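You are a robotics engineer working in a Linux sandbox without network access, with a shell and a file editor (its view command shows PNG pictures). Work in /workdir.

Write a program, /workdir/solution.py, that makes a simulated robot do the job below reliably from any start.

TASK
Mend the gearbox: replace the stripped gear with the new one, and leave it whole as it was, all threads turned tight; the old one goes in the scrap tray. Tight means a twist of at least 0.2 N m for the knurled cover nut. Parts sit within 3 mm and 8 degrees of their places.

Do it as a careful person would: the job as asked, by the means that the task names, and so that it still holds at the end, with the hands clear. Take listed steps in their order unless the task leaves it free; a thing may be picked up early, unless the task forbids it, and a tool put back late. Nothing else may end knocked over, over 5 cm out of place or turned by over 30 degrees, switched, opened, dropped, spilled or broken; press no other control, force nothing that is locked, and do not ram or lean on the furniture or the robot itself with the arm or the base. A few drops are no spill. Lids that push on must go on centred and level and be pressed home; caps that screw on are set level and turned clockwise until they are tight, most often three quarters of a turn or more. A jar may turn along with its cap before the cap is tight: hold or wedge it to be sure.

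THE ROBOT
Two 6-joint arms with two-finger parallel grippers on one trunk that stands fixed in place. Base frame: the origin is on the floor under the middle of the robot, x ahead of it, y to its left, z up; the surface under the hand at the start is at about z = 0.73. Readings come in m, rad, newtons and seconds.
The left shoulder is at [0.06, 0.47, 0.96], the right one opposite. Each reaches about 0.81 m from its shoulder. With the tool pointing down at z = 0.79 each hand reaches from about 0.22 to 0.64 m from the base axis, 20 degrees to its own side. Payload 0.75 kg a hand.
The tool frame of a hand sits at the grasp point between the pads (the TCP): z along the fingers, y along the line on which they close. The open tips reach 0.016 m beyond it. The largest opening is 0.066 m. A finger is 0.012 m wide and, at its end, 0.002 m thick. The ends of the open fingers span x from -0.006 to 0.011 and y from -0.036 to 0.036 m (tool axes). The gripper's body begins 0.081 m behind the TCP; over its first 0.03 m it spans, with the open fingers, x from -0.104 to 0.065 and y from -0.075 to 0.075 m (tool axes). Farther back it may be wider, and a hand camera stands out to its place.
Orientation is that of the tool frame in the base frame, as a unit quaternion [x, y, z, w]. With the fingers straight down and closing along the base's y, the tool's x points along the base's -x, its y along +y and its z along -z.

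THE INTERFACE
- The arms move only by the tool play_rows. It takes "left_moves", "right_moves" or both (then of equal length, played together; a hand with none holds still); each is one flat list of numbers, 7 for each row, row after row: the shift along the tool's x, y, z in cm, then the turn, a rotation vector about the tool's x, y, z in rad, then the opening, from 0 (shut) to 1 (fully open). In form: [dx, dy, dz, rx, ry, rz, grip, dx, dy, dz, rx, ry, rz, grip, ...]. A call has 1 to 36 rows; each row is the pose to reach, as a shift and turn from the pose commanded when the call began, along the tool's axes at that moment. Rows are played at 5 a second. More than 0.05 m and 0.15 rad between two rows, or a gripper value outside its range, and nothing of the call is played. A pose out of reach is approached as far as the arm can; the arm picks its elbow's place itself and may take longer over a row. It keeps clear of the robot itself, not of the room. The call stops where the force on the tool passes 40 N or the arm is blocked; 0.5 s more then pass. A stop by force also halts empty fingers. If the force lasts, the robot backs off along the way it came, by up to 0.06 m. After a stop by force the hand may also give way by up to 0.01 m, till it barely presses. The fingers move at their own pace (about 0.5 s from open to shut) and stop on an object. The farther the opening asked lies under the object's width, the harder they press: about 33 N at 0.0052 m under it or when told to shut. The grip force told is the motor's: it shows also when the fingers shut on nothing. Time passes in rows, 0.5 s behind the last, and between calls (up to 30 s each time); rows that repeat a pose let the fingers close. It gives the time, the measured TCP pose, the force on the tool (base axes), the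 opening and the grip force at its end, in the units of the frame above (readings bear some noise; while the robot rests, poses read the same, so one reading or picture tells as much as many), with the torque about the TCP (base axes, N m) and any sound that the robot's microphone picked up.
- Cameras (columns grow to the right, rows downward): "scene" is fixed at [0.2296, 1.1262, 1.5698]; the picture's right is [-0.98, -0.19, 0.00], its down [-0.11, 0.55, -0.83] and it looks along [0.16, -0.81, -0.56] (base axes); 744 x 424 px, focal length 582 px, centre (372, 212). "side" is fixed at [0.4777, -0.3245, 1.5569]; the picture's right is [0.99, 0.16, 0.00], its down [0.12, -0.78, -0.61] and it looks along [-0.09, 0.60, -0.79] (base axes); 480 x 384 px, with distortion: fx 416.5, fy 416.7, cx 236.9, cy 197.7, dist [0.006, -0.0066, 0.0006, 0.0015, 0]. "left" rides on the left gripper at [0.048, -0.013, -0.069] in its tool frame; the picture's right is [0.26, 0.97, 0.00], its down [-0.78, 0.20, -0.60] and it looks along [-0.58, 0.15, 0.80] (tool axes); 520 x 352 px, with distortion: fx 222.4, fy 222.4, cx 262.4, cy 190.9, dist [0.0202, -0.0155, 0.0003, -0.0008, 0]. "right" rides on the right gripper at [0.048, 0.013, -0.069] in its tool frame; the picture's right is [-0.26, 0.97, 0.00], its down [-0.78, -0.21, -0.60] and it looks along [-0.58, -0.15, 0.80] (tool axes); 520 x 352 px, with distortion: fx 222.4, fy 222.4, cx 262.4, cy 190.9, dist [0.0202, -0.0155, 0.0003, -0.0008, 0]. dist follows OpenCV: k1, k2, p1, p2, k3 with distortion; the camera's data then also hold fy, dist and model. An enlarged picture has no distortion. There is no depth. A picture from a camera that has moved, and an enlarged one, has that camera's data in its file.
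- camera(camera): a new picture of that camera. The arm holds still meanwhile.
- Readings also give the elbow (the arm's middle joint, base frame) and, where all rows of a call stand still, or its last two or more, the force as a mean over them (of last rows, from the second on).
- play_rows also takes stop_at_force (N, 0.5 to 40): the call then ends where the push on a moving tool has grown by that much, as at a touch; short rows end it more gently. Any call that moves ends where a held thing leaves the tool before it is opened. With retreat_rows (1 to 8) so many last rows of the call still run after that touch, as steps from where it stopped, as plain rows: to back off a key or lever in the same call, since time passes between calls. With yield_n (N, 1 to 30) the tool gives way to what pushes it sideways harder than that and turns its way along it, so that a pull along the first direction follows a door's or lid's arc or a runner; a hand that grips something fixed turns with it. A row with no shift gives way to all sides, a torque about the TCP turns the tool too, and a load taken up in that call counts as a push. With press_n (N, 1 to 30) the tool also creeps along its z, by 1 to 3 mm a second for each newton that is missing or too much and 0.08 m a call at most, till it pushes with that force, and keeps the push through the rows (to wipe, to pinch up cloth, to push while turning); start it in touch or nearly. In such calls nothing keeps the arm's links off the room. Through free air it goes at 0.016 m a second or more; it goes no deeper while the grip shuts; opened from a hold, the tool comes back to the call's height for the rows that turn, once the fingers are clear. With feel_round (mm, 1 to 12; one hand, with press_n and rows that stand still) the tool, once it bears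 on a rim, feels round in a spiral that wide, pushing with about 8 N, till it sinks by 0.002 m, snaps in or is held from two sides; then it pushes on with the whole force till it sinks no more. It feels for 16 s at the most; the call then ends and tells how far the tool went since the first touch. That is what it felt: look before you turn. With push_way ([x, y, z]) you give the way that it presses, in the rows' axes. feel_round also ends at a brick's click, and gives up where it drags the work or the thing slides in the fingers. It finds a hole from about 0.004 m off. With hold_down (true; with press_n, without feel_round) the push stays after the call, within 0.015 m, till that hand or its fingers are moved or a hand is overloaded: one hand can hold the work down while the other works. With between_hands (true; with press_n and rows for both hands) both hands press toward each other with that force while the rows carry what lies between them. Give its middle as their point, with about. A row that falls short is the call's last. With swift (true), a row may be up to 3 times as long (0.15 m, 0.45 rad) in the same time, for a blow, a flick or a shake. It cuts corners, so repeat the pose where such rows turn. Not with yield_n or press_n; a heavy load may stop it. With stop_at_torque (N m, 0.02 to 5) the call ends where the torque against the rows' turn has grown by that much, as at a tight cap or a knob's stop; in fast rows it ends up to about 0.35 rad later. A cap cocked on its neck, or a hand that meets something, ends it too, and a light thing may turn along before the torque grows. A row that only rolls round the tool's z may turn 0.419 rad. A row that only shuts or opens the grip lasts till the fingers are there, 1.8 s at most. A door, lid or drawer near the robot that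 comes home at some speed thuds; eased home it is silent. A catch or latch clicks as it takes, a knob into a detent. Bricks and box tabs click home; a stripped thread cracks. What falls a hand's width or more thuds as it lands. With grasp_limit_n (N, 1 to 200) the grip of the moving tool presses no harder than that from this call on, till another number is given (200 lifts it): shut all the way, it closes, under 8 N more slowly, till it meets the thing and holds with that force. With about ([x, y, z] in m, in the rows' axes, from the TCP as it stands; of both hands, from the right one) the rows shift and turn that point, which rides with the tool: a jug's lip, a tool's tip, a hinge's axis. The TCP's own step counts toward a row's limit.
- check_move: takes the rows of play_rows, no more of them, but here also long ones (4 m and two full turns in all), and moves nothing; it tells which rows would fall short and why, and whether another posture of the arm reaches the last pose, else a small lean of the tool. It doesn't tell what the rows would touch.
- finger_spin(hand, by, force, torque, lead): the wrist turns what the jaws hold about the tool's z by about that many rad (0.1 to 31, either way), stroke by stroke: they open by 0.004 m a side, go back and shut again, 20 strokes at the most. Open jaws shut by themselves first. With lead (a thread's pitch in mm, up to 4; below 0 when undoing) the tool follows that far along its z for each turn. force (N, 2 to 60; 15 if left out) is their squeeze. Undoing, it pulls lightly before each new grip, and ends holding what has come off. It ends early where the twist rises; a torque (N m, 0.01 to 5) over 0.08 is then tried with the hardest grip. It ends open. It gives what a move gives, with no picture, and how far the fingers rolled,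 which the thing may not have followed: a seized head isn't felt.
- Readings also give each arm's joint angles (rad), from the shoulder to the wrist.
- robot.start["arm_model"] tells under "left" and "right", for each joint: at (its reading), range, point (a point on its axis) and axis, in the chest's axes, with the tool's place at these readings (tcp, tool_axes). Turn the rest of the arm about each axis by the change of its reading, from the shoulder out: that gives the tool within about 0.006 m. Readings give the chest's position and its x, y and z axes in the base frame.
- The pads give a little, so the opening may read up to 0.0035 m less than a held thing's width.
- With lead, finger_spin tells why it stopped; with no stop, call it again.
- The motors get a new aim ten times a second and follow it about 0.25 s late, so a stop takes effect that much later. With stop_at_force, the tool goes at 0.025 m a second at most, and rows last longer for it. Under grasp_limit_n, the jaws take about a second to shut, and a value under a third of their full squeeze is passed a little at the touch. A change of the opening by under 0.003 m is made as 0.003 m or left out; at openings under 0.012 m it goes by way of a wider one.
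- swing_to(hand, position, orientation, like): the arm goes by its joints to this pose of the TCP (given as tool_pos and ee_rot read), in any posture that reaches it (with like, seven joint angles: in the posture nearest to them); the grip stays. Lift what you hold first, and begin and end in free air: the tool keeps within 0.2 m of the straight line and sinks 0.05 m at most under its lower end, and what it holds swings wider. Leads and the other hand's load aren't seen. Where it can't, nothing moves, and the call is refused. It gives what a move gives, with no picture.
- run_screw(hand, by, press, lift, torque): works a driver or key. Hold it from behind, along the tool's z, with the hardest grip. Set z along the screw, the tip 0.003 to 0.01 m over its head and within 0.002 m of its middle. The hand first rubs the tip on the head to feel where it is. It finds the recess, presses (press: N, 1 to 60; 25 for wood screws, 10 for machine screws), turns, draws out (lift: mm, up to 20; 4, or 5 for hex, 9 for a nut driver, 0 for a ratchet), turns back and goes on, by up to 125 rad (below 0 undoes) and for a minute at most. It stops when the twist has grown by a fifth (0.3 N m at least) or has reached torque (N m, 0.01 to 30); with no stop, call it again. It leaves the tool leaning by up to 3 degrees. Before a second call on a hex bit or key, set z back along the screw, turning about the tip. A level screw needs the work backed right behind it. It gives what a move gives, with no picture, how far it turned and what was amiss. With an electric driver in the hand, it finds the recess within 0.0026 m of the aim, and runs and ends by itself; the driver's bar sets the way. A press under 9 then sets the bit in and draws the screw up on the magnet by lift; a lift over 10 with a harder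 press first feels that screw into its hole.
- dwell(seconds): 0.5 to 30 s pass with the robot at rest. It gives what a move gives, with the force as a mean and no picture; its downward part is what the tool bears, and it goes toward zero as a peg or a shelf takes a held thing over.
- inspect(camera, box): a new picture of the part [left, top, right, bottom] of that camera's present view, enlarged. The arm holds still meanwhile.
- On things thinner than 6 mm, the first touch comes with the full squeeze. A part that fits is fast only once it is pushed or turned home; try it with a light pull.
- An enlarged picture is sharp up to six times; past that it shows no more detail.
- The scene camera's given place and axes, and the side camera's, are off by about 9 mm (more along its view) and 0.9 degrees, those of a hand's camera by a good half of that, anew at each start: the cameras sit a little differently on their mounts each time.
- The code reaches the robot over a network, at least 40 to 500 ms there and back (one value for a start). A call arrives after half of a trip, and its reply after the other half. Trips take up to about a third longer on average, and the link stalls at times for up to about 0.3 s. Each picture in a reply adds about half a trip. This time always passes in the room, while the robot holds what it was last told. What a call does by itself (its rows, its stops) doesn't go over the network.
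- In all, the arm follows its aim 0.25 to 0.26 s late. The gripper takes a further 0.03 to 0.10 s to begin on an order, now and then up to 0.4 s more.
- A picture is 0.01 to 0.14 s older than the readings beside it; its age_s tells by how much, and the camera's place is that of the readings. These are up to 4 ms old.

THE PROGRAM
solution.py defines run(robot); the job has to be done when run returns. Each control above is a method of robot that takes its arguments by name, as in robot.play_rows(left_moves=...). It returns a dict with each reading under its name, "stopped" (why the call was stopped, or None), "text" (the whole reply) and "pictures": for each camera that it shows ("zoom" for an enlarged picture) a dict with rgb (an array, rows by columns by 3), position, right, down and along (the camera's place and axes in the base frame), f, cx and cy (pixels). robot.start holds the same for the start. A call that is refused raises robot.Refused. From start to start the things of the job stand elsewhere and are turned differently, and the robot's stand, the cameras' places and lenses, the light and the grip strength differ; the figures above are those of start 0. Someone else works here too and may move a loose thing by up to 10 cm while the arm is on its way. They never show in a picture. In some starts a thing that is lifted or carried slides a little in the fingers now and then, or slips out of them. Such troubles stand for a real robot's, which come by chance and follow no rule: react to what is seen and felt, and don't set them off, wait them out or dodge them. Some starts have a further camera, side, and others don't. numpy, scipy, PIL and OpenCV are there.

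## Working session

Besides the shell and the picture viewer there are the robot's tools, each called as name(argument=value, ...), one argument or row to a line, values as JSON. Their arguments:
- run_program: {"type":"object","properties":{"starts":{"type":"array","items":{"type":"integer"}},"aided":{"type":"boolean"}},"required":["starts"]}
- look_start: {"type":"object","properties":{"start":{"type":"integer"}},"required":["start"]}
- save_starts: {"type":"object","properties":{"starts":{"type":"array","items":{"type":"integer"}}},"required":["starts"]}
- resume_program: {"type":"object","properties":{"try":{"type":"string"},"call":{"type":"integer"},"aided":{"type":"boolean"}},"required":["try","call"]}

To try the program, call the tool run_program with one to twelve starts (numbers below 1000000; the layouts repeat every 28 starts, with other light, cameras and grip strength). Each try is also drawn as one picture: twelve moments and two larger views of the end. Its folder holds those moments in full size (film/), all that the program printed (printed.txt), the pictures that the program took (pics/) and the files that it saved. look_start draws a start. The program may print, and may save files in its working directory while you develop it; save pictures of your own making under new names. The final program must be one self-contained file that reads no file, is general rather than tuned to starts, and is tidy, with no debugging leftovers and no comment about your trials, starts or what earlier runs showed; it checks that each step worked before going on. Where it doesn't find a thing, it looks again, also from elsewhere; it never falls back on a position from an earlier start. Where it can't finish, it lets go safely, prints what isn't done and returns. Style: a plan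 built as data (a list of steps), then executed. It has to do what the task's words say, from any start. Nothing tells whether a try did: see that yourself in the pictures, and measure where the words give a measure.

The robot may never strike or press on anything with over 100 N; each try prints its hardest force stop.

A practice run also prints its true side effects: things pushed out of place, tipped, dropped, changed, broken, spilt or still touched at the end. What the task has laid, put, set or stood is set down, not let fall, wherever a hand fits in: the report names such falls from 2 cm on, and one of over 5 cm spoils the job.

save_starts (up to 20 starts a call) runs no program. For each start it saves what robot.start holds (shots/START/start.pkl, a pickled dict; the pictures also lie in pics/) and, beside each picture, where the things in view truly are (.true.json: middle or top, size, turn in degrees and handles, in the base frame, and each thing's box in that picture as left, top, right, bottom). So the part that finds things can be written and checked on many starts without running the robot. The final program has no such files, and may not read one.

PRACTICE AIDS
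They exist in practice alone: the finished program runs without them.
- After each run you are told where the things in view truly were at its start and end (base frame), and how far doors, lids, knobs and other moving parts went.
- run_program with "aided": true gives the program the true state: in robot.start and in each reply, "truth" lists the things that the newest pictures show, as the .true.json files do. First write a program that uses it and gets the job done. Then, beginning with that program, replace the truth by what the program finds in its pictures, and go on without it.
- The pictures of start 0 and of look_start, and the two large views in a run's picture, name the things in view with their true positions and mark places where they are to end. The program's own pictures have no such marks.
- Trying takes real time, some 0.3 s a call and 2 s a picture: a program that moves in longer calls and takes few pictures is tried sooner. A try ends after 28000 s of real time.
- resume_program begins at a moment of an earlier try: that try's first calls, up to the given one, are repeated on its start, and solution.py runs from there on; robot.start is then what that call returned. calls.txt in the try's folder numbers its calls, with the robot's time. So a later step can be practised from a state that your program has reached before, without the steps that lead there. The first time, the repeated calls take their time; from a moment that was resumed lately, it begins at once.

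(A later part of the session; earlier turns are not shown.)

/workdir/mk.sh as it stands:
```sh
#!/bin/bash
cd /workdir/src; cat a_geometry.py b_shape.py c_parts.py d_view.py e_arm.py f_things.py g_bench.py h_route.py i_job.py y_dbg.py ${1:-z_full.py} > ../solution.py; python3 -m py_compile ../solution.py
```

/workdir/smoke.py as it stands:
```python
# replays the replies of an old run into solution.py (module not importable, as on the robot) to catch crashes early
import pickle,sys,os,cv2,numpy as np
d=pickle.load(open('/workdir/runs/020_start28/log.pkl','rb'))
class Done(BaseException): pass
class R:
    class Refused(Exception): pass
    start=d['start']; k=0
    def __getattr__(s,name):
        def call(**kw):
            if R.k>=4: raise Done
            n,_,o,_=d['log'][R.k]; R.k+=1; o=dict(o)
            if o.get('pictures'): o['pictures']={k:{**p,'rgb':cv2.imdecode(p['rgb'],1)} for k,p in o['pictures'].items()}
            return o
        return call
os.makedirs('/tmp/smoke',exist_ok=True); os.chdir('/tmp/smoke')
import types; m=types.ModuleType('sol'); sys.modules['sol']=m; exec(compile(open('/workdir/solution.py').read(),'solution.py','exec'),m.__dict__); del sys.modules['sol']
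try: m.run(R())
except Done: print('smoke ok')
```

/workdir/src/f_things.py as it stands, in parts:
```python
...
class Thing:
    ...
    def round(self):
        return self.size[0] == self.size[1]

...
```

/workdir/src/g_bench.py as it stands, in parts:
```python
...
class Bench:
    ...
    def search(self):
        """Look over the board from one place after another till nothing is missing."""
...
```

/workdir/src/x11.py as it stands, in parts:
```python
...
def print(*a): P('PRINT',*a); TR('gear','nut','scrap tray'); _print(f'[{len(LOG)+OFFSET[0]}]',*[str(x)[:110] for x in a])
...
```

run_program(
  starts=[112,113,114,115,116,117,118,119],
  aided=true,
)

```text
start 112: the program ran to its end; ended at 720 s after 367 calls; force stops 0; side effects: none; picture: runs/028_start112/film.png
truly, at the start (base frame, m): gearbox housing middle [0.387, 0.246, 0.783], turned -117.0 degrees; gear cover middle [0.387, 0.246, 0.81], turned -117.0 degrees; motor pinion middle [0.403, 0.278, 0.792], turned -117.0 degrees; new gear middle [0.4, 0.11, 0.755], turned -79.0 degrees; output gear middle [0.371, 0.214, 0.792], turned -117.0 degrees; knurled cover nut middle [0.387, 0.246, 0.821], turned -117.0 degrees; stripped gear middle [0.387, 0.246, 0.792], turned -117.0 degrees; scrap top [0.433, -0.005, 0.746], turned 132.0 degrees; scrap tray middle [0.433, -0.005, 0.753], turned 132.0 degrees; grey project board middle [0.439, 0.17, 0.736], turned -93.0 degrees; servo horn pack middle [0.47, 0.62, 0.738], turned -12.0 degrees
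truly, at the end (base frame, m): gearbox housing middle [0.387, 0.246, 0.783], turned -117.0 degrees; gear cover middle [0.483, 0.267, 0.746], turned -113.0 degrees; motor pinion middle [0.404, 0.278, 0.792], turned -114.0 degrees; new gear middle [0.432, 0.128, 0.756], turned -50.0 degrees; output gear middle [0.319, 0.269, 0.755], turned -143.0 degrees; knurled cover nut middle [0.415, 0.311, 0.813], turned -87.0 degrees; stripped gear middle [0.434, -0.007, 0.759], turned -134.0 degrees; scrap top [0.433, -0.005, 0.746], turned 132.0 degrees; grey project board middle [0.44, 0.17, 0.736], turned -93.0 degrees; scrap tray middle [0.433, -0.005, 0.753], turned 132.0 degrees; gearbox leaflet middle [0.749, 0.215, 0.863], turned -95.0 degrees; servo horn pack middle [0.47, 0.62, 0.738], turned -12.0 degrees
truly, parts that move: brown mailer right inner wall turns from 90 (shut) to 0 (open) degrees: 0 at the start, 0 to 0 on the way, 0 at the end; brown mailer right wall top turns from 90 (shut) to 0 (open) degrees: 0 at the start, 0 to 0 on the way, 0 at the end; brown mailer right outer wall turns from 90 (shut) to 0 (open) degrees: -0 at the start, -0 to -0 on the way, -0 at the end; brown mailer right back ear turns from 90 (shut) to 0 (open) degrees: 0 at the start, 0 to 0 on the way, 0 at the end; brown mailer right front ear turns from 90 (shut) to 0 (open) degrees: -0 at the start, -0 to -0 on the way, -0 at the end
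new gear from [76. 47. 98.] to [83. 92. 14.] tilt 136
output gear from [-48. -37.  99.] to [  8. -72.  13.] tilt 180
nut from [-72.  -5. 102.] to [-74.  -5.  71.] tilt 0
cover from [-60.  35. 100.] to [-65.  75.   4.] tilt 180
[367] The gearbox is mended.

start 113: the program ran to its end; ended at 1603 s after 945 calls; force stops 0; side effects: none; picture: runs/028_start113/film.png
truly, at the start (base frame, m): gearbox housing middle [0.324, 0.142, 0.783], turned -122.0 degrees; gear cover middle [0.324, 0.142, 0.81], turned -122.0 degrees; motor pinion middle [0.344, 0.173, 0.792], turned -122.0 degrees; new gear middle [0.434, 0.201, 0.755], turned 179.0 degrees; output gear middle [0.305, 0.112, 0.792], turned -122.0 degrees; knurled cover nut middle [0.324, 0.142, 0.821], turned -122.0 degrees; stripped gear middle [0.324, 0.142, 0.792], turned -122.0 degrees; scrap top [0.35, -0.052, 0.746], turned -86.0 degrees; scrap tray middle [0.35, -0.052, 0.753], turned -86.0 degrees; grey project board middle [0.397, 0.152, 0.736], turned -92.0 degrees; gearbox leaflet middle [0.71, 0.025, 0.863], turned -89.0 degrees; servo horn pack middle [0.42, 0.57, 0.738], turned -12.0 degrees
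truly, at the end (base frame, m): gearbox housing middle [0.325, 0.142, 0.783], turned -122.0 degrees; gear cover middle [0.319, 0.295, 0.746], turned 31.0 degrees; motor pinion middle [0.344, 0.173, 0.792], turned -125.0 degrees; new gear middle [0.362, 0.155, 0.805], turned -60.0 degrees; output gear middle [0.435, 0.092, 0.755], turned 125.0 degrees; knurled cover nut middle [0.442, 0.353, 0.749], turned -90.0 degrees; stripped gear middle [0.354, -0.052, 0.759], turned -139.0 degrees; scrap top [0.35, -0.052, 0.746], turned -86.0 degrees; servo horn pack middle [0.42, 0.57, 0.738], turned -12.0 degrees; brown mailer right inner wall middle [0.347, 0.666, 0.731], turned to 0.0 degrees (shut 90.0, open 0.0); grey project board middle [0.397, 0.152, 0.736], turned -92.0 degrees; brown mailer right wall top middle [0.347, 0.7, 0.731], turned to 0.0 degrees (shut 90.0, open 0.0); boxed gyro board middle [0.5, 0.635, 0.738], turned -96.0 degrees; red plug middle [0.534, -0.61, 0.735], turned 90.0 degrees
truly, parts that move: brown mailer right inner wall turns from 90 (shut) to 0 (open) degrees: 0 at the start, 0 to 0 on the way, 0 at the end; brown mailer right wall top turns from 90 (shut) to 0 (open) degrees: 0 at the start, 0 to 0 on the way, 0 at the end; brown mailer right back ear turns from 90 (shut) to 0 (open) degrees: 0 at the start, 0 to 0 on the way, 0 at the end; brown mailer right outer wall turns from 90 (shut) to 0 (open) degrees: -0 at the start, -0 to -0 on the way, -0 at the end; brown mailer right lid wing turns from 90 (shut) to 0 (open) degrees: 0 at the start, 0 to 0 on the way, 0 at the end
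[152] Trouble: the left hand stopped: stopped in row 33 (left hand): the held thing left the tool; the commanded pos
[204] Trouble: the left hand stopped: stopped in row 8 (left hand): the held thing left the tool; the commanded pose
new gear from [-34.  18.  99.] to [-32.  21.  63.] tilt 50
[378] Trouble: not found: new gear
[461] Trouble: not found: new gear
[542] Trouble: not found: new gear
[619] Trouble: not found: new gear
[699] Trouble: not found: new gear
[779] Trouble: not found: new gear
[861] Trouble: not found: new gear
[943] Trouble: not found: new gear
[943] Gave up (not found: new gear). Not done:

start 114: the program ran to its end; ended at 944 s after 411 calls; force stops 0; side effects: none; picture: runs/028_start114/film.png
truly, at the start (base frame, m): gearbox housing middle [0.41, 0.143, 0.783], turned -96.0 degrees; gear cover middle [0.41, 0.143, 0.81], turned -96.0 degrees; motor pinion middle [0.413, 0.179, 0.792], turned -96.0 degrees; new gear middle [0.285, 0.19, 0.755], turned 78.0 degrees; output gear middle [0.406, 0.108, 0.792], turned -96.0 degrees; knurled cover nut middle [0.41, 0.143, 0.821], turned -96.0 degrees; stripped gear middle [0.41, 0.143, 0.792], turned -96.0 degrees; scrap top [0.352, -0.114, 0.746], turned -92.0 degrees; scrap tray middle [0.352, -0.114, 0.753], turned -92.0 degrees; grey project board middle [0.351, 0.136, 0.736], turned -92.0 degrees; gearbox leaflet middle [0.648, 0.166, 0.863], turned -88.0 degrees
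truly, at the end (base frame, m): gearbox housing middle [0.41, 0.143, 0.783], turned -95.0 degrees; gear cover middle [0.339, 0.186, 0.757], turned -111.0 degrees; motor pinion middle [0.414, 0.179, 0.792], turned -96.0 degrees; new gear middle [0.362, 0.177, 0.756], turned 3.0 degrees; output gear middle [0.294, 0.085, 0.755], turned -81.0 degrees; knurled cover nut middle [0.392, 0.149, 0.785], turned 32.0 degrees; stripped gear middle [0.354, -0.115, 0.759], turned 94.0 degrees; scrap top [0.352, -0.114, 0.746], turned -92.0 degrees; grey project board middle [0.351, 0.136, 0.736], turned -92.0 degrees; gearbox leaflet middle [0.648, 0.166, 0.863], turned -88.0 degrees; scrap tray middle [0.352, -0.114, 0.753], turned -92.0 degrees; red plug middle [0.484, -0.56, 0.735], turned 90.0 degrees; yellow plug middle [0.476, -0.616, 0.735], turned 90.0 degrees
truly, parts that move: brown mailer right inner wall turns from 90 (shut) to 0 (open) degrees: 0 at the start, 0 to 0 on the way, 0 at the end; brown mailer right wall top turns from 90 (shut) to 0 (open) degrees: 0 at the start, 0 to 0 on the way, 0 at the end
new gear from [ -8. -17.  99.] to [-30. -50.  14.] tilt 135
output gear from [ 72. -30. 100.] to [  69. -110.   13.] tilt 180
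nut from [-23.  -7.  99.] to [ -4. -20.  43.] tilt 180
cover from [-38. -28. 100.] to [-35. -75.  15.] tilt 42
[411] The gearbox is mended.

start 115: the program ran to its end; ended at 776 s after 391 calls; force stops 0; side effects: none; picture: runs/028_start115/film.png
truly, at the start (base frame, m): gearbox housing middle [0.436, 0.083, 0.783], turned -89.0 degrees; gear cover middle [0.436, 0.083, 0.81], turned -89.0 degrees; motor pinion middle [0.435, 0.119, 0.792], turned -89.0 degrees; new gear middle [0.518, -0.037, 0.755], turned 143.0 degrees; output gear middle [0.437, 0.048, 0.792], turned -89.0 degrees; knurled cover nut middle [0.436, 0.083, 0.821], turned -89.0 degrees; stripped gear middle [0.436, 0.083, 0.792], turned -89.0 degrees; scrap top [0.59, -0.142, 0.746], turned 148.0 degrees; grey project board middle [0.45, 0.026, 0.736], turned -41.0 degrees; servo horn pack middle [0.141, 0.382, 0.738], turned 33.0 degrees
truly, at the end (base frame, m): gearbox housing middle [0.436, 0.083, 0.783], turned -88.0 degrees; gear cover middle [0.368, 0.07, 0.752], turned -95.0 degrees; motor pinion middle [0.435, 0.119, 0.792], turned -74.0 degrees; new gear middle [0.538, 0.019, 0.756], turned 57.0 degrees; output gear middle [0.337, 0.088, 0.757], turned -96.0 degrees; knurled cover nut middle [0.329, 0.179, 0.755], turned 163.0 degrees; stripped gear middle [0.593, -0.144, 0.759], turned -113.0 degrees; scrap top [0.591, -0.142, 0.746], turned 148.0 degrees; grey project board middle [0.45, 0.025, 0.736], turned -41.0 degrees; scrap tray middle [0.591, -0.142, 0.753], turned 148.0 degrees; boxed gyro board middle [0.152, 0.484, 0.738], turned -51.0 degrees; servo horn pack middle [0.141, 0.382, 0.738], turned 33.0 degrees; gearbox leaflet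 middle [0.749, 0.211, 0.863], turned -46.0 degrees
new gear from [45. 28. 99.] to [71. 99. 14.] tilt 136
output gear from [ -5. -22.  99.] to [ -5. -85.  13.] tilt 180
nut from [-24. -45.  99.] to [-102. -103.   13.] tilt 90
cover from [ 11. -46.  98.] to [  8. -68.  10.] tilt 161
[391] The gearbox is mended.

start 116: the program ran to its end; ended at 838 s after 423 calls; force stops 0; side effects: none; picture: runs/028_start116/film.png
truly, at the start (base frame, m): gearbox housing middle [0.372, 0.192, 0.783], turned -63.0 degrees; gear cover middle [0.372, 0.192, 0.81], turned -63.0 degrees; motor pinion middle [0.356, 0.224, 0.792], turned -63.0 degrees; new gear middle [0.417, 0.034, 0.755], turned 45.0 degrees; output gear middle [0.389, 0.16, 0.792], turned -63.0 degrees; knurled cover nut middle [0.372, 0.192, 0.821], turned -63.0 degrees; stripped gear middle [0.372, 0.192, 0.792], turned -63.0 degrees; scrap top [0.375, -0.112, 0.746], turned -91.0 degrees; scrap tray middle [0.375, -0.112, 0.753], turned -91.0 degrees; grey project board middle [0.367, 0.138, 0.736], turned -91.0 degrees; gearbox leaflet middle [0.689, -0.021, 0.863], turned -89.0 degrees; servo horn pack middle [0.42, 0.57, 0.738], turned -12.0 degrees
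truly, at the end (base frame, m): gearbox housing middle [0.373, 0.193, 0.783], turned -62.0 degrees; gear cover middle [0.294, 0.15, 0.746], turned -72.0 degrees; motor pinion middle [0.356, 0.224, 0.792], turned -62.0 degrees; new gear middle [0.323, 0.117, 0.762], turned 166.0 degrees; output gear middle [0.43, 0.198, 0.764], turned 77.0 degrees; knurled cover nut middle [0.424, 0.25, 0.749], turned -49.0 degrees; stripped gear middle [0.375, -0.107, 0.759], turned -142.0 degrees; scrap top [0.375, -0.112, 0.746], turned -91.0 degrees; grey project board middle [0.368, 0.138, 0.736], turned -91.0 degrees; scrap tray middle [0.375, -0.112, 0.753], turned -91.0 degrees; gearbox leaflet middle [0.689, -0.021, 0.863], turned -89.0 degrees; servo horn pack middle [0.42, 0.57, 0.738], turned -12.0 degrees; red plug middle [0.534, -0.61, 0.735], turned 90.0 degrees
truly, parts that move: brown mailer right inner wall turns from 90 (shut) to 0 (open) degrees: 0 at the start, 0 to 0 on the way, 0 at the end; brown mailer right wall top turns from 90 (shut) to 0 (open) degrees: 0 at the start, 0 to 0 on the way, 0 at the end; brown mailer right outer wall turns from 90 (shut) to 0 (open) degrees: -0 at the start, -0 to -0 on the way, -0 at the end; brown mailer right back ear turns from 90 (shut) to 0 (open) degrees: 0 at the start, 0 to 0 on the way, 0 at the end; brown mailer right lid wing turns from 90 (shut) to 0 (open) degrees: 0 at the start, 0 to 0 on the way, 0 at the end; brown mailer right front ear turns from 90 (shut) to 0 (open) degrees: -0 at the start, -0 to -0 on the way, -0 at the end
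new gear from [ 46.  -6. 102.] to [ 43. -33.  49.] tilt 2
output gear from [  2.   6. 100.] to [24. 50. 22.] tilt 129
nut from [-10.   7. 100.] to [-25.  69.   7.] tilt 180
cover from [ 20. -24.  99.] to [  3. -92.   4.] tilt 180
[423] The gearbox is mended.

start 117: the program ran to its end; ended at 954 s after 431 calls; force stops 0; side effects: none; picture: runs/028_start117/film.png
truly, at the start (base frame, m): gearbox housing middle [0.308, 0.145, 0.783], turned -97.0 degrees; gear cover middle [0.308, 0.145, 0.81], turned -97.0 degrees; motor pinion middle [0.313, 0.181, 0.792], turned -97.0 degrees; new gear middle [0.282, -0.131, 0.755], turned 7.0 degrees; output gear middle [0.304, 0.11, 0.792], turned -97.0 degrees; knurled cover nut middle [0.308, 0.145, 0.821], turned -97.0 degrees; stripped gear middle [0.308, 0.145, 0.792], turned -97.0 degrees; scrap top [0.404, -0.036, 0.746], turned -65.0 degrees; scrap tray middle [0.404, -0.036, 0.753], turned -65.0 degrees; grey project board middle [0.336, 0.092, 0.736], turned -88.0 degrees; servo horn pack middle [0.37, 0.62, 0.738], turned -12.0 degrees; gearbox leaflet middle [0.633, 0.236, 0.863], turned -89.0 degrees; boxed gyro board middle [0.45, 0.685, 0.738], turned -96.0 degrees; brown mailer right inner wall middle [0.297, 0.716, 0.731], turned to 0.0 degrees (shut 90.0, open 0.0); brown mailer right wall top middle [0.297, 0.75, 0.731], turned to 0.0 degrees (shut 90.0, open 0.0)
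truly, at the end (base frame, m): gearbox housing middle [0.309, 0.145, 0.783], turned -97.0 degrees; gear cover middle [0.379, 0.152, 0.746], turned -95.0 degrees; motor pinion middle [0.313, 0.181, 0.792], turned -97.0 degrees; new gear middle [0.302, 0.013, 0.756], turned 7.0 degrees; output gear middle [0.276, 0.116, 0.791], turned 61.0 degrees; knurled cover nut middle [0.336, 0.264, 0.749], turned 8.0 degrees; stripped gear middle [0.405, -0.036, 0.759], turned -144.0 degrees; scrap top [0.404, -0.036, 0.746], turned -65.0 degrees; grey project board middle [0.336, 0.092, 0.736], turned -88.0 degrees; scrap tray middle [0.404, -0.036, 0.753], turned -65.0 degrees; gearbox leaflet middle [0.633, 0.236, 0.863], turned -89.0 degrees; red plug middle [0.484, -0.56, 0.735], turned 90.0 degrees; yellow plug middle [0.476, -0.616, 0.735], turned 90.0 degrees; blue plug middle [0.468, -0.672, 0.735], turned 90.0 degrees
truly, parts that move: brown mailer right inner wall turns from 90 (shut) to 0 (open) degrees: 0 at the start, 0 to 0 on the way, 0 at the end; brown mailer right wall top turns from 90 (shut) to 0 (open) degrees: 0 at the start, 0 to 0 on the way, 0 at the end
new gear from [74.  9. 98.] to [132.   9.  14.] tilt 136
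output gear from [ 16.  -3. 101.] to [ 30. -93.  13.] tilt 0
output gear from [ 33. -29.  99.] to [ 34. -30.  49.] tilt 0
nut from [-76.  12.  99.] to [-121.   10.    7.] tilt 180
cover from [-14.  22. 100.] to [-16.  69.   4.] tilt 180
[431] The gearbox is mended.

start 118: the program ran to its end; ended at 1580 s after 923 calls; force stops 0; side effects: none; picture: runs/028_start118/film.png
truly, at the start (base frame, m): gearbox housing middle [0.425, 0.091, 0.783], turned -70.0 degrees; gear cover middle [0.425, 0.091, 0.81], turned -70.0 degrees; motor pinion middle [0.413, 0.125, 0.792], turned -70.0 degrees; new gear middle [0.332, -0.033, 0.755], turned -90.0 degrees; output gear middle [0.438, 0.058, 0.792], turned -70.0 degrees; knurled cover nut middle [0.425, 0.091, 0.821], turned -70.0 degrees; stripped gear middle [0.425, 0.091, 0.792], turned -70.0 degrees; scrap top [0.388, -0.137, 0.746], turned -90.0 degrees; scrap tray middle [0.388, -0.137, 0.753], turned -90.0 degrees; grey project board middle [0.376, 0.113, 0.736], turned -90.0 degrees; gearbox leaflet middle [0.727, 0.06, 0.863], turned -98.0 degrees; servo horn pack middle [0.42, 0.62, 0.738], turned -12.0 degrees
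truly, at the end (base frame, m): gearbox housing middle [0.426, 0.092, 0.783], turned -70.0 degrees; gear cover middle [0.309, 0.253, 0.746], turned -120.0 degrees; motor pinion middle [0.413, 0.125, 0.792], turned -70.0 degrees; new gear middle [0.391, 0.045, 0.757], turned 105.0 degrees; output gear middle [0.291, 0.105, 0.755], turned 59.0 degrees; knurled cover nut middle [0.408, 0.319, 0.749], turned -29.0 degrees; stripped gear middle [0.389, -0.136, 0.759], turned -52.0 degrees; scrap top [0.388, -0.137, 0.746], turned -90.0 degrees; servo horn pack middle [0.42, 0.62, 0.738], turned -12.0 degrees; red plug middle [0.534, -0.56, 0.735], turned 90.0 degrees; scrap tray middle [0.388, -0.137, 0.753], turned -90.0 degrees; brown mailer right inner wall middle [0.347, 0.716, 0.731], turned to 0.0 degrees (shut 90.0, open 0.0); yellow plug middle [0.526, -0.616, 0.735], turned 90.0 degrees
truly, parts that move: brown mailer right inner wall turns from 90 (shut) to 0 (open) degrees: 0 at the start, 0 to 0 on the way, 0 at the end; brown mailer right wall top turns from 90 (shut) to 0 (open) degrees: 0 at the start, 0 to 0 on the way, 0 at the end
new gear from [ 11. -16.  98.] to [ 35. -50.  15.] tilt 133
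[390] Trouble: not found: new gear
[467] Trouble: not found: new gear
[547] Trouble: not found: new gear
[620] Trouble: not found: new gear
[695] Trouble: not found: new gear
[771] Trouble: not found: new gear
[846] Trouble: not found: new gear
[921] Trouble: not found: new gear
[921] Gave up (not found: new gear). Not done:

start 119: the program ran to its end; ended at 1744 s after 1776 calls; force stops 0; side effects: none; picture: runs/028_start119/film.png
truly, at the start (base frame, m): gearbox housing middle [0.411, 0.13, 0.783], turned -114.0 degrees; gear cover middle [0.411, 0.13, 0.81], turned -114.0 degrees; motor pinion middle [0.426, 0.163, 0.792], turned -114.0 degrees; new gear middle [0.487, -0.018, 0.755], turned -66.0 degrees; output gear middle [0.396, 0.097, 0.792], turned -114.0 degrees; knurled cover nut middle [0.411, 0.13, 0.821], turned -114.0 degrees; stripped gear middle [0.411, 0.13, 0.792], turned -114.0 degrees; scrap top [0.475, -0.131, 0.746], turned -93.0 degrees; scrap tray middle [0.475, -0.131, 0.753], turned -93.0 degrees; grey project board middle [0.478, 0.119, 0.736], turned -93.0 degrees
truly, at the end (base frame, m): gearbox housing middle [0.411, 0.13, 0.783], turned -114.0 degrees; gear cover middle [0.519, 0.321, 0.746], turned 86.0 degrees; motor pinion middle [0.426, 0.163, 0.792], turned -114.0 degrees; new gear middle [0.483, 0.066, 0.756], turned -174.0 degrees; output gear middle [0.386, 0.198, 0.764], turned -2.0 degrees; knurled cover nut middle [0.384, 0.416, 0.749], turned -98.0 degrees; stripped gear middle [0.473, -0.13, 0.759], turned -115.0 degrees; scrap top [0.475, -0.131, 0.746], turned -93.0 degrees; servo horn pack middle [0.52, 0.62, 0.738], turned -12.0 degrees
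truly, parts that move: brown mailer right inner wall turns from 90 (shut) to 0 (open) degrees: 0 at the start, 0 to 0 on the way, 0 at the end; brown mailer right wall top turns from 90 (shut) to 0 (open) degrees: 0 at the start, 0 to 0 on the way, 0 at the end; brown mailer right outer wall turns from 90 (shut) to 0 (open) degrees: -0 at the start, -0 to -0 on the way, -0 at the end; brown mailer right front ear turns from 90 (shut) to 0 (open) degrees: -0 at the start, -0 to -0 on the way, -0 at the end
new gear from [ 29.  35. 100.] to [28. 92. 14.] tilt 136
output gear from [-41. -29. 100.] to [-128.  -94.   13.] tilt 0
output gear from [-52. -54. 100.] to [-53. -53.  22.] tilt 52
[543] Trouble: not found: output gear, new gear
[720] Trouble: not found: output gear, new gear
[895] Trouble: not found: output gear, new gear
[1069] Trouble: not found: output gear, new gear
[1245] Trouble: not found: output gear, new gear
[1421] Trouble: not found: output gear, new gear
[1599] Trouble: not found: output gear, new gear
[1774] Trouble: not found: output gear, new gear
[1774] Gave up (not found: output gear, new gear). Not done:
```

```bash
cd /workdir && cat src/x9.py | cut -c1-170; ls runs | grep "02[45]"; ls notes* *.md 2>/dev/null; grep -n "squeeze" dev/src_020/f_things.py dev/src_022/f_things.py | cut -c1-150; ls t3*.py; head -12 t31.py | cut -c1-170
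```

```text
def work(robot):
    job=Job(robot); out=[]
    for hand in job.hands[:1]:
      for z in (0.76,):
        for y in (-0.05,0.05,0.15,0.25,0.35,0.45):
            for yaw in range(-150,181,30):
                xs=np.arange(0.33,0.10,-0.01)
                Ts=[pose(down(yaw*DEG),(x,y,z)) for x in xs]
                if abs(hand.slack(np.array(Ts))[1]).max()>2.9: continue
                mid=pose(down(yaw*DEG/2),(0.3,(y+.42)/2,0.95))
                rows=[]
                for T in [mid,raised(Ts[0],100)]+Ts:
                    step=inv(hand.read)@T; rows+=[*100*step[:3,3],*turn_vector(step[:3,:3]),1.0]
                try: r=robot.check_move(left_moves=[float(v) for v in rows]); out.append((y,yaw,z,r['text']))
                except robot.Refused as e: out.append((y,yaw,z,'REF '+str(e)))
    pickle.dump(out,open('cm.pkl','wb'))
    TXT.clear()
024_start84
025_start0
dev/src_020/f_things.py:79:    """A part of the gearbox. It is held at the height hold, where it is width wide, with the force squeeze.
dev/src_020/f_things.py:87:    squeeze: float = 12
dev/src_020/f_things.py:110:                 slot='nut', hold=10.5, width=26, squeeze=HARDEST, seat=78, gates=(MIDDLE_TIP,)),
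dev/src_022/f_things.py:108:    """A part of the gearbox. It is held at the height hold, where it is width wide, with the force squeeze.
dev/src_022/f_things.py:116:    squeeze: float = 12
dev/src_022/f_things.py:139:                 slot='nut', hold=10.5, width=26, squeeze=HARDEST, seat=78, gates=(MIDDLE_TIP,)),
t3.py
t30.py
t31.py
t32.py
t33.py
t34.py
t35.py
t36.py
import pickle,glob,sys,re,collections
c=collections.Counter(); ex={}
for run in sorted(glob.glob(sys.argv[1])):
    try: d=pickle.load(open(run+'/log.pkl','rb'))
    except Exception: continue
    for i,(n,kw,o,x) in enumerate(d['log']):
        for l in o.get('text','').split('\n'):
            m=re.search(r'thud|crack|click|sound|heard|out of reach|fell short|fall short|itself|blocked',l)
            if m: c[m.group(0)]+=1; ex.setdefault(m.group(0),[]).append((run[5:],i+1,l[:260]))
print(c)
for k,v in ex.items():
    for e in v[:2]+v[-2:]: print(e)
```

```bash
cd /workdir; python3 t30.py 'runs/0[01]*_start*' 2>/dev/null| grep before | cut -c1-150;  python3 t30.py 'runs/02[01]_start*' 2>/dev/null| grep before | cut -c1-150; python3 t30.py 'runs/028_start*' | grep before | cut -c1-150
```

```text
028_start113 152 gear cover before ([325.0, 141.0], 99, 0) tool [326. 311. 117.] row 33 after ([319.0, 295.0], 0, 0)
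028_start113 204 stripped gear before ([325.0, 142.0], 37, 0) tool [329. 138.  85.] row 8  after ([325.0, 142.0], 37, 0)
028_start113 299 output gear before ([436.0, 92.0], 8, 1) tool [437.  94.  52.] row 7  after ([435.0, 92.0], 0, 0)
028_start118 307 output gear before ([294.0, 110.0], 19, 0) tool [298. 113. 117.] row 8  after ([291.0, 105.0], 0, 0)
```

```bash
cd /workdir && python3 - <<'E'
import glob,re,collections,numpy as np
res=collections.defaultdict(list)
for run in sorted(glob.glob('runs/02[2367]_start*')):
    last=None; name=None
    for l in open(run+'/log.txt'):
        m=re.search(r'fit (nut|cover|output gear|stripped gear|new gear) q',l)
        if m: name=m.group(1)
        m=re.search(r'(closed [\d.]+ at|grip) \[([^\]]*)\]',l)
        if m:
            v=np.array(m.group(2).split(),float)
            if m.group(1)=='grip' and last is not None: res[name].append((round(float(v[2]-last[2]),1),run[5:]))
            last=v
for k,v in res.items(): print(k,len(v),'slid>2.5mm:',[x for x in v if x[0]>2.5])
E
```

```text
nut 179 slid>2.5mm: []
cover 184 slid>2.5mm: [(2.8, '023_start83'), (4.6, '027_start104'), (5.3, '027_start110'), (5.3, '027_start110')]
output gear 184 slid>2.5mm: [(4.9, '022_start76'), (5.9, '027_start111')]
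stripped gear 152 slid>2.5mm: []
new gear 106 slid>2.5mm: [(5.3, '022_start76')]
```

```bash
cd /workdir && ./mk.sh && python3 smoke.py
```

```text
smoke ok
```

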